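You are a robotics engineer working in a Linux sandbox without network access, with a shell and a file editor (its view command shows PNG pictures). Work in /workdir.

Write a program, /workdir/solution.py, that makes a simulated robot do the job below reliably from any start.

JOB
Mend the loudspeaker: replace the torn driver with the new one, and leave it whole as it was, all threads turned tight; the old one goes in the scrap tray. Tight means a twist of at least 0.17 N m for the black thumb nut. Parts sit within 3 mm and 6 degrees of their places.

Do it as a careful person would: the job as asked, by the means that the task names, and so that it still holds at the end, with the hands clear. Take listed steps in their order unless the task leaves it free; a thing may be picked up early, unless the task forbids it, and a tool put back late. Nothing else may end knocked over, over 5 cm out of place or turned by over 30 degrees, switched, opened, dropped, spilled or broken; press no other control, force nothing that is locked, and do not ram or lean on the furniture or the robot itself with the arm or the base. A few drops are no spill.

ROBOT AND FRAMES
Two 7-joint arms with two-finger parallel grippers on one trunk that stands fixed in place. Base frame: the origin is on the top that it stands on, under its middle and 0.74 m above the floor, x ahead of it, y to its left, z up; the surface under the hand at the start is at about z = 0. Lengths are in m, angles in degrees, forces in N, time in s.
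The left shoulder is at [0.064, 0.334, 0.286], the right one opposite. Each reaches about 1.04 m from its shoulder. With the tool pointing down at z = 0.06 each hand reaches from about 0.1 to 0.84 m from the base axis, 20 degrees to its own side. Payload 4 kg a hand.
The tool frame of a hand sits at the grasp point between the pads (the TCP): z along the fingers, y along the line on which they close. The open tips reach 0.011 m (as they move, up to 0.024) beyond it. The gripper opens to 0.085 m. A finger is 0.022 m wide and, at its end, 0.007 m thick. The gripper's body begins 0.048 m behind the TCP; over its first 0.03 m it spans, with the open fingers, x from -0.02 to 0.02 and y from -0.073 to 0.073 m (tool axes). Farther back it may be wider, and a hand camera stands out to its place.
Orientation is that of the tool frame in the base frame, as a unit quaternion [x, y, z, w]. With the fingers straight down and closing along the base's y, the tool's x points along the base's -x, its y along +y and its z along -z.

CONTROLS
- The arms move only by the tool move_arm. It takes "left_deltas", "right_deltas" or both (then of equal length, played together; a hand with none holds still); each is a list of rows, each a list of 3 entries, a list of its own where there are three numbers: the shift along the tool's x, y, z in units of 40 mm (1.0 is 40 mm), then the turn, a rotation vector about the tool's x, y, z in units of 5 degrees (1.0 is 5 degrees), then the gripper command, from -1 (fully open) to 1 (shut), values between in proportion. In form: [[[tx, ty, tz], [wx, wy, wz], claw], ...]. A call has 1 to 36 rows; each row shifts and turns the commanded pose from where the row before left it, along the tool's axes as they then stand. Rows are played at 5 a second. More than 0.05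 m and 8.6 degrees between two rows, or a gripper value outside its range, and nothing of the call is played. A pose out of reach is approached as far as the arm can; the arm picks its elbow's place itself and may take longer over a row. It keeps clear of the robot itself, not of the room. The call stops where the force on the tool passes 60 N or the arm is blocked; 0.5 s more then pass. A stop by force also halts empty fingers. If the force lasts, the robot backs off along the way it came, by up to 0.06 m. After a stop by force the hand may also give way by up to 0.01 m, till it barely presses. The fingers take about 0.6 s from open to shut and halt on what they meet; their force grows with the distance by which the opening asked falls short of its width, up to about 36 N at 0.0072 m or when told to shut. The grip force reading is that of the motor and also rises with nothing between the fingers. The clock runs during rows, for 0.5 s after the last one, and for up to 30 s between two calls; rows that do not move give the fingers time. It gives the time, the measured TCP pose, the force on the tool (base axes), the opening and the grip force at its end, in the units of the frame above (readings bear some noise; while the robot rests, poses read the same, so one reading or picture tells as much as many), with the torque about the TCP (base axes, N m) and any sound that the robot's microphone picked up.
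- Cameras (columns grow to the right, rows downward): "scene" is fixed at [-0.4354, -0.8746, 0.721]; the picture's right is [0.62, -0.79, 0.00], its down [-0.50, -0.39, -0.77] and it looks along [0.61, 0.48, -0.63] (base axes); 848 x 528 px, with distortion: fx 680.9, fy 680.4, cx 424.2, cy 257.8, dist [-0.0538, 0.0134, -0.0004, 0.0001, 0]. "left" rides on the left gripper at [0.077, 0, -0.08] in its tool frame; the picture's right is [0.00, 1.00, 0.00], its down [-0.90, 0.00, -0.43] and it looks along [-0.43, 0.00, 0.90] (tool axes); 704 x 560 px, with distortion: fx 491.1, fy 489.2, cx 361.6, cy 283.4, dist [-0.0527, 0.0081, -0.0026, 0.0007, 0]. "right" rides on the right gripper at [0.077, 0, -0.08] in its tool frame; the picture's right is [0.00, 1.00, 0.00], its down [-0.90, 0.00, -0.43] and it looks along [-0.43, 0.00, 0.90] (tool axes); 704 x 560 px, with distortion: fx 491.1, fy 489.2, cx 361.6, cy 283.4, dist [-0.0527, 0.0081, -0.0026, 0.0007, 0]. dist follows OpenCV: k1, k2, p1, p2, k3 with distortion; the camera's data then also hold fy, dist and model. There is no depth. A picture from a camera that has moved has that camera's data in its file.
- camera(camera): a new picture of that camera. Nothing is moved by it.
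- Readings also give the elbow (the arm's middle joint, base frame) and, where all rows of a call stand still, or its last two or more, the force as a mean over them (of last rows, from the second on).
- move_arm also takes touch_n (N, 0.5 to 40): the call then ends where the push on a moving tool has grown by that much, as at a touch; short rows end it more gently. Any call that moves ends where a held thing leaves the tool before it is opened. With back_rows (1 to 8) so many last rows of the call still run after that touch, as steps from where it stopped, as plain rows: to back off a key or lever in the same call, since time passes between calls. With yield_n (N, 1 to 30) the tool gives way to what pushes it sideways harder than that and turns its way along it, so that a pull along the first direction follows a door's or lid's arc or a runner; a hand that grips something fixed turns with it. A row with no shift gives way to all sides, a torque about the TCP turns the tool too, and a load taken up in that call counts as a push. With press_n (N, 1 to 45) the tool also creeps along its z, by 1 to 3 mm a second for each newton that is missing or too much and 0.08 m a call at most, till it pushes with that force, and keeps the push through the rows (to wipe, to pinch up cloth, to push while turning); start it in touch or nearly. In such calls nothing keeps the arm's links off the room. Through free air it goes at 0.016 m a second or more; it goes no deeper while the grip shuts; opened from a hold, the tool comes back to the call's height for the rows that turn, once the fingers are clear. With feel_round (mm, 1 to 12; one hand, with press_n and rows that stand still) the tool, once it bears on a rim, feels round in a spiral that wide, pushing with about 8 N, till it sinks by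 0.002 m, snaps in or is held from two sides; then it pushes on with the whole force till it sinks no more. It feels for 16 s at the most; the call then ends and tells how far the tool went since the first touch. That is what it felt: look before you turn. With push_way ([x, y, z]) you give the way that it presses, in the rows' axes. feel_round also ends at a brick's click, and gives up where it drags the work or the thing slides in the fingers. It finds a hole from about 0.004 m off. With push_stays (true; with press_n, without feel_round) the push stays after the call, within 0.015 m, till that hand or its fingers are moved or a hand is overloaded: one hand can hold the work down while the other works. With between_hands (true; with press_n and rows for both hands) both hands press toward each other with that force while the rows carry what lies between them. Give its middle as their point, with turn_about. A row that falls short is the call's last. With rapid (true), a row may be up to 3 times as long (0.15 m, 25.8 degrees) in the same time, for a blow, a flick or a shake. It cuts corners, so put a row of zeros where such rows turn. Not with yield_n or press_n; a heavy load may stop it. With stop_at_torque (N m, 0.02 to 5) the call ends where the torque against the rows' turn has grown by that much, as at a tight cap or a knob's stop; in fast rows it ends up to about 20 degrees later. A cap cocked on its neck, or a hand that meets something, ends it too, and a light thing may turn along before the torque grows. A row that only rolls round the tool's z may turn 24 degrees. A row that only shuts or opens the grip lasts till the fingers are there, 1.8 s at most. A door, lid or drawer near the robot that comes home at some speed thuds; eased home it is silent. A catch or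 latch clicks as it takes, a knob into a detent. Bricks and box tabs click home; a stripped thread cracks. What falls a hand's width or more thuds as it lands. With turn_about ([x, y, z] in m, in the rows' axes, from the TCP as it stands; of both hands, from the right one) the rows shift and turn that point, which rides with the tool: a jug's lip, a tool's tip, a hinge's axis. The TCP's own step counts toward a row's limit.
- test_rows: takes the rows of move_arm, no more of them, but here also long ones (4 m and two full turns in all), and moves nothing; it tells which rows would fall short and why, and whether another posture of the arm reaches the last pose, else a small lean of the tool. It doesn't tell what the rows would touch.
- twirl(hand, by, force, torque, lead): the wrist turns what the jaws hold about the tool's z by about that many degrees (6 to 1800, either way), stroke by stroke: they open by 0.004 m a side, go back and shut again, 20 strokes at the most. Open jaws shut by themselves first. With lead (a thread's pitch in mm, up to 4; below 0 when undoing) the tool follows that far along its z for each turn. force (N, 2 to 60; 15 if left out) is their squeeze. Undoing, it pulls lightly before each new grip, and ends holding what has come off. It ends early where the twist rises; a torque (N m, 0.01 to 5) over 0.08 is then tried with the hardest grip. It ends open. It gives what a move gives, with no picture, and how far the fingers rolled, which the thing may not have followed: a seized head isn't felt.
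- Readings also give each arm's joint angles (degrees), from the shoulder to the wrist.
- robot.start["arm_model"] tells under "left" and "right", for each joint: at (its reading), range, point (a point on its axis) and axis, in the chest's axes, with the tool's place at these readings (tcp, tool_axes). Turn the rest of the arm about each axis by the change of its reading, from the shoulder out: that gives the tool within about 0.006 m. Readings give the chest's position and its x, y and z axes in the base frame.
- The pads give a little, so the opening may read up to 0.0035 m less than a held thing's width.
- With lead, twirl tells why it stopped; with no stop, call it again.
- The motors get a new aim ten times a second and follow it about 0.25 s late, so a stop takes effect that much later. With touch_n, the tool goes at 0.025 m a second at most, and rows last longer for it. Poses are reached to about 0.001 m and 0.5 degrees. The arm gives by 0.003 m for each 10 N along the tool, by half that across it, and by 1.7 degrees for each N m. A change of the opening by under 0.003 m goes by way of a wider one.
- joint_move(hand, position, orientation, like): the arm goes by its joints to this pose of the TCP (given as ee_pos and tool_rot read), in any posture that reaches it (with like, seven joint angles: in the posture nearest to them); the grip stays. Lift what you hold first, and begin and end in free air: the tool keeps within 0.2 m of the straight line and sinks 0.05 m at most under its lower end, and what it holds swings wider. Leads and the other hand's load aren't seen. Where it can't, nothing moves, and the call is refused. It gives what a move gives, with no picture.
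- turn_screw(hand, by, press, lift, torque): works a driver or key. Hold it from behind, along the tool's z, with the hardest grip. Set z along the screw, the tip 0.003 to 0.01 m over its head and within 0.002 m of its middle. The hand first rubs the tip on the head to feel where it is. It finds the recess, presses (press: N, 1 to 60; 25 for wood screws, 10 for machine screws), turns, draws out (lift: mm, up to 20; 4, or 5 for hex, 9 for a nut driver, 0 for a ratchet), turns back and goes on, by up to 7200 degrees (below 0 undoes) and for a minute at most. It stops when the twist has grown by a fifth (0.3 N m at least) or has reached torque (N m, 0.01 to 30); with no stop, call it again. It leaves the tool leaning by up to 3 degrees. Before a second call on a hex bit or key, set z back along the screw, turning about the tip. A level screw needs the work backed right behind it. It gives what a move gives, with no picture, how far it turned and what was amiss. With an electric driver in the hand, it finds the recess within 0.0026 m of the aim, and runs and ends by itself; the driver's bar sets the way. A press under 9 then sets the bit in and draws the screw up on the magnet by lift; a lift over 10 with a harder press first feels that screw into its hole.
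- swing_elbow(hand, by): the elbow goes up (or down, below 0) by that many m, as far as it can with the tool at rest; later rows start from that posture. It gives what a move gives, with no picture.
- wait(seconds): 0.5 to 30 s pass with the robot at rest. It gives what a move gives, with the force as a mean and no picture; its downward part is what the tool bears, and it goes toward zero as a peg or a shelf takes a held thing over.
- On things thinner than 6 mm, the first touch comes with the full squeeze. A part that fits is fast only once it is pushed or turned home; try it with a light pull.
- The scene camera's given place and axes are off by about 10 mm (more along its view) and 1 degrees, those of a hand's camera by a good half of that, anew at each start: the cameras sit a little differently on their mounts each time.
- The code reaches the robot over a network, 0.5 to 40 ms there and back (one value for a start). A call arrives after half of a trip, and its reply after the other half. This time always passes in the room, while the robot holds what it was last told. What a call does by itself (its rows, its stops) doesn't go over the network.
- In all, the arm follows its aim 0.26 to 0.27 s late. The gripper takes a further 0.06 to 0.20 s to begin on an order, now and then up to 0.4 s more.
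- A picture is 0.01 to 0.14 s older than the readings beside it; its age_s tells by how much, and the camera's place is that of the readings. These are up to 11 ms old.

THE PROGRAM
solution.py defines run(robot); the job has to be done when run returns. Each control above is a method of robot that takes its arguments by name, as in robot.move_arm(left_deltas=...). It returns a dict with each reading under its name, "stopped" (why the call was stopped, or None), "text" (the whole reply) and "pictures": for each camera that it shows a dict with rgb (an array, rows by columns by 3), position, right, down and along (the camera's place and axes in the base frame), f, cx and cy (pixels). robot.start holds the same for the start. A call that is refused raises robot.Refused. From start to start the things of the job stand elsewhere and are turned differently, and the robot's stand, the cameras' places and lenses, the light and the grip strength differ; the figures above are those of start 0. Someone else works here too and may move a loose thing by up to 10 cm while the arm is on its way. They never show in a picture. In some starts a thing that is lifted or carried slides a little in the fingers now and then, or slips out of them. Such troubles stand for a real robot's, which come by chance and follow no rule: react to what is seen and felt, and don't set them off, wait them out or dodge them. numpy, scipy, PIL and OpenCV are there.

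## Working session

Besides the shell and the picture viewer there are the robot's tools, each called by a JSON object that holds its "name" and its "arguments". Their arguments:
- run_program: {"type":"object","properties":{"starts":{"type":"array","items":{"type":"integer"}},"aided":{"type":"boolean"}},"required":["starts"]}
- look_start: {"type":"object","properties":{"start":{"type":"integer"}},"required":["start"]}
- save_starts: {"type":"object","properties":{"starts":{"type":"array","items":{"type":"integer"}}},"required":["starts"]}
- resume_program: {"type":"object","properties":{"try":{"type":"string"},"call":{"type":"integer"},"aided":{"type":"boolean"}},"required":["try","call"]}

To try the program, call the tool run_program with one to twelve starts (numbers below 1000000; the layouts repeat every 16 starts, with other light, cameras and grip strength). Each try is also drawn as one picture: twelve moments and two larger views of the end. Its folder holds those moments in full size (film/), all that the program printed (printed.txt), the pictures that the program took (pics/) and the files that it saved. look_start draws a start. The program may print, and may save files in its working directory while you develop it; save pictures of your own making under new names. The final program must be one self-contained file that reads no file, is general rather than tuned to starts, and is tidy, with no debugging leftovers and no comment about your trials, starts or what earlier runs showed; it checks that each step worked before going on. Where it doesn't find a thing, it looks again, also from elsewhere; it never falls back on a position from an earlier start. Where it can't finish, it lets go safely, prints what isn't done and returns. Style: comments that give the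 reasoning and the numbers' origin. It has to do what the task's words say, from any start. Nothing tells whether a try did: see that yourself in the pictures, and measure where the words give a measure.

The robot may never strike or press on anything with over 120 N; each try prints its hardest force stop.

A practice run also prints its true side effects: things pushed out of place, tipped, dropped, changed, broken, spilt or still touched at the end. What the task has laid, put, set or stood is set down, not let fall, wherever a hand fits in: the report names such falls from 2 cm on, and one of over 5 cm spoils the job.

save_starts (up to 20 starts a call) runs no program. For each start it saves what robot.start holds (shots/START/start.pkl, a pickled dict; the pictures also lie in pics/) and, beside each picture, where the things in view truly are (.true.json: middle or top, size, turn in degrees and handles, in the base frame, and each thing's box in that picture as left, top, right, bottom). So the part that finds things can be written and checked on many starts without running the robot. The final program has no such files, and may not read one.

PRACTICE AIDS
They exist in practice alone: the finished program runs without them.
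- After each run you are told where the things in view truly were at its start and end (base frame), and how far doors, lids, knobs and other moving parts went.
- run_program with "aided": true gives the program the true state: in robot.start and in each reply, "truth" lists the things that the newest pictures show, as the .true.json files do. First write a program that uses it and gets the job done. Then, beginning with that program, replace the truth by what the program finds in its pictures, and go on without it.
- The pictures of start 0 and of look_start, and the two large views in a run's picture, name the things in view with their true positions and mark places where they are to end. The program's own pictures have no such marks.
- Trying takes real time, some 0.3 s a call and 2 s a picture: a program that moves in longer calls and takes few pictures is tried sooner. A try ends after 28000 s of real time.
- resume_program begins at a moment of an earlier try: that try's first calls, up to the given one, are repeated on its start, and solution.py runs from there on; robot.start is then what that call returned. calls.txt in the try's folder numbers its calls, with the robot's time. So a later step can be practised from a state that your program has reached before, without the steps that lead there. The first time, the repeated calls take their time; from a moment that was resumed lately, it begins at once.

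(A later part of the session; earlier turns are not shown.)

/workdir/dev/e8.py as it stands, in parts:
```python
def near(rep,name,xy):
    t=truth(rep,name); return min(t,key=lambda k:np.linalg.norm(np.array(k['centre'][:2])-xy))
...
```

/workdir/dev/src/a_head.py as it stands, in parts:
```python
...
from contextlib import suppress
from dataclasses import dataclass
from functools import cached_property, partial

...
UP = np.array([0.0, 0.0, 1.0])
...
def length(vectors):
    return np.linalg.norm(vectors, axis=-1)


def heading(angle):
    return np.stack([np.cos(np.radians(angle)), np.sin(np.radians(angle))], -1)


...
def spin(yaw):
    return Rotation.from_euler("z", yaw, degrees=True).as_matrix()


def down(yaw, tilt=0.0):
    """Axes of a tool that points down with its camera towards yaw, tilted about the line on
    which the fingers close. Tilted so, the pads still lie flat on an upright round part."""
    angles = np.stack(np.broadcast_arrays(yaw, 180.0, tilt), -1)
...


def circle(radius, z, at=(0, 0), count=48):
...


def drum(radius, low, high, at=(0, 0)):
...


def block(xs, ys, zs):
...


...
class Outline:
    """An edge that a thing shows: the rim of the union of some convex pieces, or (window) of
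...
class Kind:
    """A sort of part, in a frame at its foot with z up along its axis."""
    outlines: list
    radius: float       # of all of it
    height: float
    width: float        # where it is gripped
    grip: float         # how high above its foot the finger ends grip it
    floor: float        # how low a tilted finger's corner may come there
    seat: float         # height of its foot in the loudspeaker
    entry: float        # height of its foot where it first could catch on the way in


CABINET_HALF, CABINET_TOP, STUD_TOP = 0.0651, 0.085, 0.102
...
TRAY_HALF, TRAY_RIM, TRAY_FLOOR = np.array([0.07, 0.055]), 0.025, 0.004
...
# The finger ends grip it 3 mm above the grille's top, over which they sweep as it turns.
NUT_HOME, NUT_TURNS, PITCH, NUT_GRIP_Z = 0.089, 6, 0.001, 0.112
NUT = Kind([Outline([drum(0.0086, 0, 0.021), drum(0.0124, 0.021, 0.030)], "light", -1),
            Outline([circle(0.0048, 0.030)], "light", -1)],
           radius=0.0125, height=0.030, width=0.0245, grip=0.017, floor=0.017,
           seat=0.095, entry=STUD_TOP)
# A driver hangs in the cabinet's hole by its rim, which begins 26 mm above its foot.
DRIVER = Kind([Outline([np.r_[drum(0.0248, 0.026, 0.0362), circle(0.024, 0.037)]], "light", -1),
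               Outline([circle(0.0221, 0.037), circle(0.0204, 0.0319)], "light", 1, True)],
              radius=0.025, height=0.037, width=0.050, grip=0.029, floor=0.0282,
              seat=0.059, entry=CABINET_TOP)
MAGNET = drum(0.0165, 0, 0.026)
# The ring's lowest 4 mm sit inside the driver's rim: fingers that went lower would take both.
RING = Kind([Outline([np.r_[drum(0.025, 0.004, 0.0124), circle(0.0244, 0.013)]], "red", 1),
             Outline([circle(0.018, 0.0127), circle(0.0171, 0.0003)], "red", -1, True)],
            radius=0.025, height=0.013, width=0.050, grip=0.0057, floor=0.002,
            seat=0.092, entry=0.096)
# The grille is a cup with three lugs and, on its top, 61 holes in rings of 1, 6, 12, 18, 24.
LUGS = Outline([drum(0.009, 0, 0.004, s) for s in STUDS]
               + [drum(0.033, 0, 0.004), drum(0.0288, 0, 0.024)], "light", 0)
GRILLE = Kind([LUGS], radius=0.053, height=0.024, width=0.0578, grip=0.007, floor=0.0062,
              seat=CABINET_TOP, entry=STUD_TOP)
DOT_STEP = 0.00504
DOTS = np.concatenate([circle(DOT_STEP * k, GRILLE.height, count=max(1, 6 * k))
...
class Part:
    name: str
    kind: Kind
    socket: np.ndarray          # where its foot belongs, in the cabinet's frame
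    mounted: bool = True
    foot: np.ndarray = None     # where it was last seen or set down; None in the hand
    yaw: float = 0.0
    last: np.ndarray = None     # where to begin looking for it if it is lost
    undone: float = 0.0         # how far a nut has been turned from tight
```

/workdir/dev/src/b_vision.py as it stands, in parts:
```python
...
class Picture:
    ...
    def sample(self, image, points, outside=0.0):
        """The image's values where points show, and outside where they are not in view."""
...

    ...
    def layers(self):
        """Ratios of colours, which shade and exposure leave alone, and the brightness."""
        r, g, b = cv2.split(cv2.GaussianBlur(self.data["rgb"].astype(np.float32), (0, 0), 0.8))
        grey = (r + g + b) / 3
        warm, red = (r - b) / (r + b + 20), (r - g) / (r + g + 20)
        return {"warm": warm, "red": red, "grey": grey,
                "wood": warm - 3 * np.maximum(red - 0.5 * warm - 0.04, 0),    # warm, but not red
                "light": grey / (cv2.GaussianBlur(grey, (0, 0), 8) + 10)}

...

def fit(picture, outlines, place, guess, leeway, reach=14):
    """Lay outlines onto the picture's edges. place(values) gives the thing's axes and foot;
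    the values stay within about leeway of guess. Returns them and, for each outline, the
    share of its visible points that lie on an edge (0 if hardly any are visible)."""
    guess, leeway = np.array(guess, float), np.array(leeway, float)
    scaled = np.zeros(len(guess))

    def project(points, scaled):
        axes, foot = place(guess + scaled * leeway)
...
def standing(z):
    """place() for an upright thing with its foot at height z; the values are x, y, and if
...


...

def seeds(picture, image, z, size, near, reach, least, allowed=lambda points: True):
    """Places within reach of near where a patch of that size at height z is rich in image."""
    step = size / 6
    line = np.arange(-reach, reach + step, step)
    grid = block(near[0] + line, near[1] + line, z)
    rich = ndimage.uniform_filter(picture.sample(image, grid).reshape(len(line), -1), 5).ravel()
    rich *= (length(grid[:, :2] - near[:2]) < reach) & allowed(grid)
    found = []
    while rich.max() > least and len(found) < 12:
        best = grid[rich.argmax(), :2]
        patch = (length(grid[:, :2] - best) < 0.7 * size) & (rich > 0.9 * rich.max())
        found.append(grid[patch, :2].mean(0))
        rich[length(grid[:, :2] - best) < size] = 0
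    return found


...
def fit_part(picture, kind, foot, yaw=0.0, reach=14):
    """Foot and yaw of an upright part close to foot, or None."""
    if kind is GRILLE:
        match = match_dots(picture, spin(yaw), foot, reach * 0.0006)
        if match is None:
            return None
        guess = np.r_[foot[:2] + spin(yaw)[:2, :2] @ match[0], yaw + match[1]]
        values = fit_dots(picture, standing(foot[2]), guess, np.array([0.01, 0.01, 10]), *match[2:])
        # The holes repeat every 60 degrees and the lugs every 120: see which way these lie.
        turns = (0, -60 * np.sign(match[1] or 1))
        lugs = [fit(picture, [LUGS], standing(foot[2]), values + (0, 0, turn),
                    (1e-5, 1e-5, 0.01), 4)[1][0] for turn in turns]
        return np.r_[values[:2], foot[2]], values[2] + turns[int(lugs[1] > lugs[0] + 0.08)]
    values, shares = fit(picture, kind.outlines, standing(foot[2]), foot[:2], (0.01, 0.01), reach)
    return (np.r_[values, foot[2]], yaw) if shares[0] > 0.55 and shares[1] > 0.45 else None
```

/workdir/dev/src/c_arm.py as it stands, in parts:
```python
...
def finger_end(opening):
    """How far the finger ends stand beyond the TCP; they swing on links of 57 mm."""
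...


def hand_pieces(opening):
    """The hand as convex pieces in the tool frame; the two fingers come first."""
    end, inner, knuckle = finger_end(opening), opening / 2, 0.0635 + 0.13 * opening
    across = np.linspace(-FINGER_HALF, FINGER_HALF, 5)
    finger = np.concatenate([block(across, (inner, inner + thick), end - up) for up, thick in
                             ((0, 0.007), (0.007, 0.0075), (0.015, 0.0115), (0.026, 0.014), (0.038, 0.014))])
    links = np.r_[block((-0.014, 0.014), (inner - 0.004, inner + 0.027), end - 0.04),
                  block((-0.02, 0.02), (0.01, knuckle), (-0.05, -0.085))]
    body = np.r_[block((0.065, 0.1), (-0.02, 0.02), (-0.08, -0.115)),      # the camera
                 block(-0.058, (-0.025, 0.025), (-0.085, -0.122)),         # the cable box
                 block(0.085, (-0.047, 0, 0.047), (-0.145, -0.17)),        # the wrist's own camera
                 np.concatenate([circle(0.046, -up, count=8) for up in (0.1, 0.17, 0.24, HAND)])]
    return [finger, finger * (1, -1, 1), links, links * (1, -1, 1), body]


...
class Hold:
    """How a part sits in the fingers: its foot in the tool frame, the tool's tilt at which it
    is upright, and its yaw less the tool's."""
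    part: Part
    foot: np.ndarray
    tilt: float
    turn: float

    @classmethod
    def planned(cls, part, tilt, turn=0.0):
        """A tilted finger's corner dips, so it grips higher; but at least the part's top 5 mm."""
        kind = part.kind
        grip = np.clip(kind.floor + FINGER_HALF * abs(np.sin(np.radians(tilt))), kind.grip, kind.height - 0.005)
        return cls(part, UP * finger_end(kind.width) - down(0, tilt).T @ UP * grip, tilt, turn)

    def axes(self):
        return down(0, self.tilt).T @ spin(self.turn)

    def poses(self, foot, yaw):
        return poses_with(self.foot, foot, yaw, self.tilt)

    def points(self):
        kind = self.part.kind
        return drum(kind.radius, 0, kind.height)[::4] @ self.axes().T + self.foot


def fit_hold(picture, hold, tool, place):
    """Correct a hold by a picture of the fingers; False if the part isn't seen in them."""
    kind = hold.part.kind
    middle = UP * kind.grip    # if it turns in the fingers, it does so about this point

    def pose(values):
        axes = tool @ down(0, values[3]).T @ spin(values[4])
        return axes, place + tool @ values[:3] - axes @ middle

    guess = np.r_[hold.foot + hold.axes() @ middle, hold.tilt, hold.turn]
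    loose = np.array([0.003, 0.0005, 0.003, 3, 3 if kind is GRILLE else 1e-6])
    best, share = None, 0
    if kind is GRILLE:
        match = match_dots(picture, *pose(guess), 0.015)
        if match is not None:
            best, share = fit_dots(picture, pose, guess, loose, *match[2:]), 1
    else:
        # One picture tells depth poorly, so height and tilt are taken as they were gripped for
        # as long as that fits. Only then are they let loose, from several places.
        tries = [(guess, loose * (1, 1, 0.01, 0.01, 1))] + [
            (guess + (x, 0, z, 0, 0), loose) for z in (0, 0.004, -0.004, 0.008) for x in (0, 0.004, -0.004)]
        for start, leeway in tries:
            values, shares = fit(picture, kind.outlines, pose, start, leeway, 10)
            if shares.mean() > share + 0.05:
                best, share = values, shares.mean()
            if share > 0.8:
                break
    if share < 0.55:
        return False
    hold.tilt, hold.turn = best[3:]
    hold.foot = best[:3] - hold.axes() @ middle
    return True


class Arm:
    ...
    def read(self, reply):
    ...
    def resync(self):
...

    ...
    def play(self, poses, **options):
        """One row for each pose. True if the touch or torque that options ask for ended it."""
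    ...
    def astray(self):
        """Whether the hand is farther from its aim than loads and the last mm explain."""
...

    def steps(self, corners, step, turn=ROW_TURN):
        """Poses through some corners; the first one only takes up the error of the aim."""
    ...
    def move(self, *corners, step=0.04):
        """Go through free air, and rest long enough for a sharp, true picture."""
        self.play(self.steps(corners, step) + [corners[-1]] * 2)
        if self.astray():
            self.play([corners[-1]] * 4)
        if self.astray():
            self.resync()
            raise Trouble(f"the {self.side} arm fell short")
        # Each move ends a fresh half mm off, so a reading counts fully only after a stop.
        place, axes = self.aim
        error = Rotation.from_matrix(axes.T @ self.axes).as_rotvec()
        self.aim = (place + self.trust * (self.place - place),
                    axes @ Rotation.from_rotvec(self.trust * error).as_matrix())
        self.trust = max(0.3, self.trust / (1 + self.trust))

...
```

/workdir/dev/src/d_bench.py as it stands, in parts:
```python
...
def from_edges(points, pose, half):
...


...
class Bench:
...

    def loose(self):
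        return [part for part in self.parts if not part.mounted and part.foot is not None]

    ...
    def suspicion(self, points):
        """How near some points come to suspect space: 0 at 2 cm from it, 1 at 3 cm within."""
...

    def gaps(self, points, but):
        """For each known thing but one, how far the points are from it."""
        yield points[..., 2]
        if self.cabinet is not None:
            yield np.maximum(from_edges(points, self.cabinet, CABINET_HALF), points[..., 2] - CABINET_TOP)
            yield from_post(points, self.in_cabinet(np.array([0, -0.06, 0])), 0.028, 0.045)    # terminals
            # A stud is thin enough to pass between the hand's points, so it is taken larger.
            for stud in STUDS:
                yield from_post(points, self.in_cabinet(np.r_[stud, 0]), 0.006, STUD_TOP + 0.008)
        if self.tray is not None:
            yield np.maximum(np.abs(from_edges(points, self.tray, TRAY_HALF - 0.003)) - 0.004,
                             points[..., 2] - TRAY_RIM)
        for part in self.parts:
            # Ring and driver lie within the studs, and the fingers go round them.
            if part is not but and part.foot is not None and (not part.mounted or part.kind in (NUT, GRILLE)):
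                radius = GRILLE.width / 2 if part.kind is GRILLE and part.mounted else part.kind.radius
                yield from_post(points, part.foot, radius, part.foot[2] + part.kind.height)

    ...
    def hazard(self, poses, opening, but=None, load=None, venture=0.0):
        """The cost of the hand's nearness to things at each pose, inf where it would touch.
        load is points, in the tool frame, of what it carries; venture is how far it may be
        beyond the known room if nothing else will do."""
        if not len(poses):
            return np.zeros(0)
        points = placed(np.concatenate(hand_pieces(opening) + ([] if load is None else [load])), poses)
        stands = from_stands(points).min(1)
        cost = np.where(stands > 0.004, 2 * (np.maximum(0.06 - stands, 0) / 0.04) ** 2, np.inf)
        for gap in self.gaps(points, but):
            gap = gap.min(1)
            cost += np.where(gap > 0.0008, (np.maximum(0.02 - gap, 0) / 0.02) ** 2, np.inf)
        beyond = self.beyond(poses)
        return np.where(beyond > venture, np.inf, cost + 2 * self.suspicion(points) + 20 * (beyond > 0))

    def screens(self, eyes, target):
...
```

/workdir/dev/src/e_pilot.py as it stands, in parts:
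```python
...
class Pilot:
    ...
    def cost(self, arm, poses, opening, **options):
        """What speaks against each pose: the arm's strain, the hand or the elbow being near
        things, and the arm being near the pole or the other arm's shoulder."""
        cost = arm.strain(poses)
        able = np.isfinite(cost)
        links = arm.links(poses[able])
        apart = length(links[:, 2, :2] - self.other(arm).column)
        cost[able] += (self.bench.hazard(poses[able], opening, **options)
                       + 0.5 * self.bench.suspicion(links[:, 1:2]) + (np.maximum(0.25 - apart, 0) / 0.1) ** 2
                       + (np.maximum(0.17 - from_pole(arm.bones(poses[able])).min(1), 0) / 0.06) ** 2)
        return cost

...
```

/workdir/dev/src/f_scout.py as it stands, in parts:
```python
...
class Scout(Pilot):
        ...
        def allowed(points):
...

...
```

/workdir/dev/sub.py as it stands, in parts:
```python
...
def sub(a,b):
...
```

View /tmp/m.png

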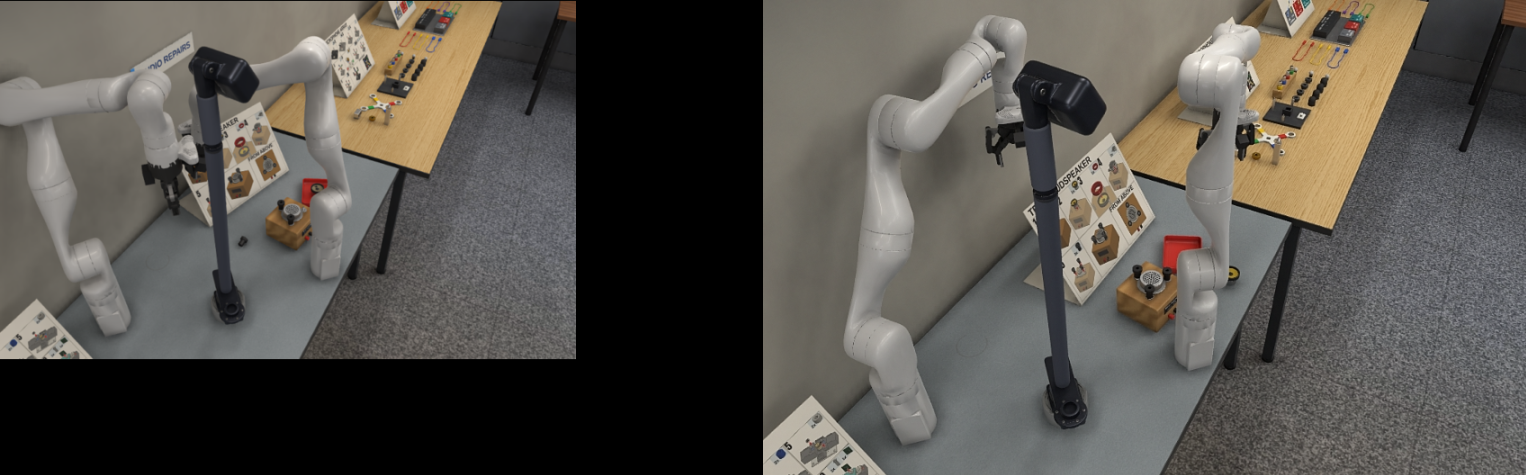

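```bash
cd /workdir; cp -r dev/src dev/src_017; cat dev/sub.py; cat > /tmp/e.py <<'E'
exec(open('/workdir/dev/sub.py').read())
sub('from dataclasses import dataclass\n','from dataclasses import dataclass, field, replace\n')
sub('''    """A sort of part, in a frame at its foot with z up along its axis."""
    outlines: list
    radius: float       # of all of it
    height: float
    width: float        # where it is gripped
    grip: float         # how high above its foot the finger ends grip it
    floor: float        # how low a tilted finger's corner may come there
    seat: float         # height of its foot in the loudspeaker
    entry: float        # height of its foot where it first could catch on the way in
''','''    """A sort of part in one way of resting, in a frame with z up at its foot, which is the
    point of the ground under its waist."""
    outlines: list
    body: list          # all of it, as convex pieces
    width: float        # of its waist, which is where it is gripped
    waist: float        # height of the waist's middle
    grip: float         # how high above its foot the finger ends grip it
    floor: float        # how low a tilted finger's corner may come there
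    seat: float         # height of its foot in the loudspeaker
    entry: float        # height of its foot where it first could catch on the way in
    lean: float = 0.0   # of its axis towards x, if it has fallen over
    righted: "Kind" = None                        # what one swing of a hand then makes of it
    rests: list = field(default_factory=list)     # all its ways of resting, upright first

    def __post_init__(self):
        points = np.concatenate(self.body)
        self.radius, self.height = length(points[:, :2]).max(), points[:, 2].max()
        self.rests = self.rests or [self]

    def fallen(self, lean, righted):
        axes = Rotation.from_euler("y", lean, degrees=True).as_matrix()
        body = [(piece - UP * self.waist) @ axes.T for piece in self.body]
        waist = -np.concatenate(body)[:, 2].min()
        body = [piece + UP * waist for piece in body]
        return replace(self, outlines=[Outline(body, "light", -1)], body=body, waist=waist,
                       grip=max(waist - 0.005, 0.003), floor=0.002, lean=lean, righted=righted)

    def may_fall(self, lean):
        """It may lie on its side, with that lean, or stand on its head. No hand swings it round
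        from there, but let go at a lean of 115 it comes to lie on its side."""
        self.rests += [self.fallen(lean, self), self.fallen(180, self.fallen(115, self))]
''')
sub('''NUT_HOME, NUT_TURNS, PITCH, NUT_GRIP_Z = 0.089, 6, 0.001, 0.112
NUT = Kind([Outline([drum(0.0086, 0, 0.021), drum(0.0124, 0.021, 0.030)], "light", -1),
            Outline([circle(0.0048, 0.030)], "light", -1)],
           radius=0.0125, height=0.030, width=0.0245, grip=0.017, floor=0.017,
           seat=0.095, entry=STUD_TOP)
''','''NUT_TURNS, PITCH = 6, 0.001
NUT_BODY = [np.r_[circle(0.0081, 0), drum(0.0085, 0.0004, 0.021)], drum(0.0123, 0.021, 0.030)]
NUT = Kind([Outline(NUT_BODY, "light", -1)], NUT_BODY,
           width=0.0245, waist=0.0255, grip=0.017, floor=0.017, seat=0.095, entry=STUD_TOP)
NUT.may_fall(80)
''')
sub('''DRIVER = Kind([Outline([np.r_[drum(0.0248, 0.026, 0.0362), circle(0.024, 0.037)]], "light", -1),
               Outline([circle(0.0221, 0.037), circle(0.0204, 0.0319)], "light", 1, True)],
              radius=0.025, height=0.037, width=0.050, grip=0.029, floor=0.0282,
              seat=0.059, entry=CABINET_TOP)
MAGNET = drum(0.0165, 0, 0.026)
''','''RIM = np.r_[drum(0.0248, 0.026, 0.0362), circle(0.024, 0.037)]
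DRIVER = Kind([Outline([RIM], "light", -1),
               Outline([circle(0.0221, 0.037), circle(0.0204, 0.0319)], "light", 1, True)],
              [RIM, drum(0.0165, 0, 0.026)],
              width=0.050, waist=0.031, grip=0.029, floor=0.0282, seat=0.059, entry=CABINET_TOP)
DRIVER.may_fall(72)
''')
sub('''RING = Kind([Outline([np.r_[drum(0.025, 0.004, 0.0124), circle(0.0244, 0.013)]], "red", 1),
             Outline([circle(0.018, 0.0127), circle(0.0171, 0.0003)], "red", -1, True)],
            radius=0.025, height=0.013, width=0.050, grip=0.0057, floor=0.002,
            seat=0.092, entry=0.096)
''','''HOOP = np.r_[drum(0.02485, 0.0045, 0.0124), circle(0.02425, 0.013)]
RING = Kind([Outline([HOOP], "ruddy", 1),
             Outline([circle(0.01805, 0.0127), circle(0.0172, 0.0003)], "ruddy", -1, True)], [HOOP],
            width=0.050, waist=0.0085, grip=0.0057, floor=0.002, seat=0.092, entry=0.096)
''')
sub('''GRILLE = Kind([LUGS], radius=0.053, height=0.024, width=0.0578, grip=0.007, floor=0.0062,
              seat=CABINET_TOP, entry=STUD_TOP)
''','''GRILLE = Kind([LUGS], LUGS.pieces,
              width=0.0578, waist=0.014, grip=0.007, floor=0.0062, seat=CABINET_TOP, entry=STUD_TOP)
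''')
sub('''    undone: float = 0.0         # how far a nut has been turned from tight
''','''    undone: float = 0.0         # how far a nut has been turned from tight

    def lose(self, last):
        self.mounted, self.foot, self.last = False, None, last
''')
# vision
sub('''        """Ratios of colours, which shade and exposure leave alone, and the brightness."""''',
'''        """Ratios of colours, which shade and exposure leave alone, and the brightness. Blur
        shifts an edge in a ratio, but not in light and ruddy, which share a smooth scale."""''')
sub('''        warm, red = (r - b) / (r + b + 20), (r - g) / (r + g + 20)
''','''        scale = cv2.GaussianBlur(grey, (0, 0), 8) + 10
        warm, red = (r - b) / (r + b + 20), (r - g) / (r + g + 20)
''')
sub('''                "light": grey / (cv2.GaussianBlur(grey, (0, 0), 8) + 10)}''','''                "light": grey / scale, "ruddy": (r - 1.3 * g) / scale}''')
sub('''def seeds(picture, image, z, size, near, reach, least, allowed=lambda points: True):
    """Places within reach of near where a patch of that size at height z is rich in image."""
    step = size / 6
    line = np.arange(-reach, reach + step, step)
    grid = block(near[0] + line, near[1] + line, z)
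    rich = ndimage.uniform_filter(picture.sample(image, grid).reshape(len(line), -1), 5).ravel()
    rich *= (length(grid[:, :2] - near[:2]) < reach) & allowed(grid)
''','''def seeds(picture, image, z, size, near, reach, least, allowed=lambda points: True, alone=False):
    """Places within reach of near where a patch of that size at height z is rich in image,
    and (alone) what lies round the patch is not."""
    step = size / 6
    line = np.arange(-reach - size, reach + size + step, step)
    grid = block(near[0] + line, near[1] + line, z)

    def summed(cells, outside):
        values = picture.sample(image, grid, outside).reshape(len(line), -1)
        return cells ** 2 * ndimage.uniform_filter(values, cells).ravel()

    rich = summed(5, 0.0) / 25 * (length(grid[:, :2] - near[:2]) < reach) * allowed(grid)
    if alone:
        rich *= 1 - (summed(13, 0.7) - summed(9, 0.7)) / (13 ** 2 - 9 ** 2)
''')
sub('''    """Foot and yaw of an upright part close to foot, or None."""''','''    """The foot and yaw of a part close to foot and yaw, and how well it fits there (to 1)."""''')
sub('''        if match is None:
            return None
        guess = np.r_[foot[:2] + spin''','''        if match is None:
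            return foot, yaw, 0.0
        guess = np.r_[foot[:2] + spin''')
sub('''values[2] + turns[int(lugs[1] > lugs[0] + 0.08)]
    values, shares = fit(picture, kind.outlines, standing(foot[2]), foot[:2], (0.01, 0.01), reach)
    return (np.r_[values, foot[2]], yaw) if shares[0] > 0.55 and shares[1] > 0.45 else None
''','''values[2] + turns[int(lugs[1] > lugs[0] + 0.08)], 1.0
    values, shares = fit(picture, kind.outlines, standing(foot[2]), np.r_[foot[:2], yaw],
                         (0.01, 0.01, 20 if kind.lean % 180 else 1e-6), reach)
    return np.r_[values[:2], foot[2]], values[2], shares.mean()


def fit_fallen(picture, kind, spot):
    """The same for a part that rests anyhow with its middle over spot, and its kind with that."""
    fits = []
    for rest in kind.rests:
        middle = np.concatenate(rest.body).mean(0) * (1, 1, 0)
        for yaw in range(0, 360, 30) if rest.lean % 180 else [0]:
            fits.append((*fit_part(picture, rest, spot - spin(yaw) @ middle, yaw), rest))
    return max(fits, key=lambda item: item[2] - 0.03 * bool(item[3].lean))
''')
# hand
sub('''    links = np.r_[block((-0.014, 0.014), (inner - 0.004, inner + 0.027), end - 0.04),
                  block((-0.02, 0.02), (0.01, knuckle), (-0.05, -0.085))]
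    body = np.r_[block((0.065, 0.1), (-0.02, 0.02), (-0.08, -0.115)),      # the camera
''','''    # A link's outer face gets points 1 cm apart, so that no corner of a thing passes between.
    links = np.concatenate([block(np.linspace(-half, half, 5), out, z) for half, out, z in
                            np.linspace((0.014, inner + 0.027, end - 0.04), (0.02, knuckle, -0.05), 5)]
                           + [block((-0.014, 0.014), inner - 0.004, end - 0.04),
                              block((-0.02, 0.02), 0.01, -0.05), block((-0.02, 0.02), (0.01, knuckle), -0.085)])
    body = np.r_[block((0.065, 0.1), (-0.02, 0, 0.02), (-0.08, -0.115)),   # the camera
''')
sub('''from_edges(points, self.cabinet, CABINET_HALF), points[..., 2] - CABINET_TOP)''','''from_edges(points, self.cabinet, CABINET_HALF + 0.004), points[..., 2] - CABINET_TOP)''')
sub('''    is upright, and its yaw less the tool's."""
    part: Part
    foot: np.ndarray
    tilt: float
    turn: float
''','''    rests as its kind does, and its yaw less the tool's. sure is False if it was not recognised."""
    part: Part
    kind: Kind
    foot: np.ndarray
    tilt: float
    turn: float
    sure: bool = True
''')
sub('''        return cls(part, UP * finger_end(kind.width) - down(0, tilt).T @ UP * grip, tilt, turn)
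''','''        return cls(part, kind, UP * finger_end(kind.width) - down(0, tilt).T @ UP * grip, tilt, turn)

    def righted(self):
        """The same grip on a fallen part, swung about the line on which the fingers close."""
        kind = self.kind.righted
        tilt = self.tilt + (self.kind.lean - kind.lean) * np.sign(heading(self.turn)[0])
        waist = self.foot + self.axes() @ UP * self.kind.waist
        return Hold(self.part, kind, waist - down(0, tilt).T @ UP * kind.waist, tilt, self.turn)

    def sunk(self):
        """How much deeper than planned the part sits between the fingers."""
        planned = Hold.planned(self.part, self.tilt)
        return max((self.foot - planned.foot) @ self.axes()[:, 2], 0)
''')
sub('''        kind = self.part.kind
        return drum(''','''        kind = self.kind
        return drum(''')
sub('''    kind = hold.part.kind
    middle = UP''','''    kind = hold.kind
    middle = UP''')
sub('''    loose = np.array([0.003, 0.0005, 0.003, 3, 3 if kind is GRILLE else 1e-6])
''','''    # A nut's outline tells its tilt from its distance too poorly for both to be left open.
    loose = np.array([0.003, 0.0005, 0.003, 0.7 if kind is NUT else 2, 3 if kind is GRILLE else 1e-6])
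''')
sub('''        # One picture tells depth poorly, so height and tilt are taken as they were gripped for
        # as long as that fits. Only then are they let loose, from several places.
        tries = [(guess, loose * (1, 1, 0.01, 0.01, 1))] + [
            (guess + (x, 0, z, 0, 0), loose) for z in (0, 0.004, -0.004, 0.008) for x in (0, 0.004, -0.004)]
        for start, leeway in tries:
            values, shares = fit(picture, kind.outlines, pose, start, leeway, 10)
            if shares.mean() > share + 0.05:
                best, share = values, shares.mean()
            if share > 0.8:
                break
    if share < 0.55:
''','''        for z, x, _ in block((0, 0.004, -0.004, 0.008), (0, 0.004, -0.004), 0):    # it may have slid
            values, shares = fit(picture, kind.outlines, pose, guess + (x, 0, z, 0, 0), loose, 10)
            if shares.mean() > share + 0.05:
                best, share = values, shares.mean()
            if share > 0.8:
                break
    if share < FITS:
''')
sub('''def fit(picture, outlines''','''FITS = 0.65    # a part's outlines have a share of about 0.95 on it, and under 0.5 elsewhere


def fit(picture, outlines''')
sub('''            self.play([corners[-1]] * 4)
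        if self.astray():
''','''            self.play([corners[-1]] * 4)
        if self.astray() and length(self.force) < 8:    # nothing holds it, so the aim may be wrong
            self.resync()
            self.play(self.steps(corners[-1:], 0.01) + [corners[-1]] * 2)
        if self.astray():
''')
# bench
sub('''    def loose(self):''','''    def ground(self, points):
        """The height at which a loose part would rest."""
        return (CABINET_TOP * (from_edges(points, self.cabinet, CABINET_HALF) < 0)
                + TRAY_FLOOR * (from_edges(points, self.tray, TRAY_HALF) < 0))

    def loose(self):''')
sub('''        return np.where(beyond > venture, np.inf, cost + 2 * self.suspicion(points) + 20 * (beyond > 0))
''','''        suspicion = self.suspicion(points)
        cost += 2 * suspicion + 10 * np.clip(suspicion - 0.6, 0, 1) + 20 * (beyond > 0)
        return np.where(beyond > venture, np.inf, cost)
''')
sub('''+ 0.5 * self.bench.suspicion(links[:, 1:2])''','''+ 3 * self.bench.suspicion(links[:, 1:2])''')
E
python3 /tmp/e.py
```

```text
import glob
def sub(a,b):
    hits=[f for f in sorted(glob.glob('/workdir/dev/src/*.py')) if a in open(f).read()]
    assert len(hits)==1,(a,hits); s=open(hits[0]).read(); assert s.count(a)==1,(a,s.count(a)); open(hits[0],'w').write(s.replace(a,b))
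```

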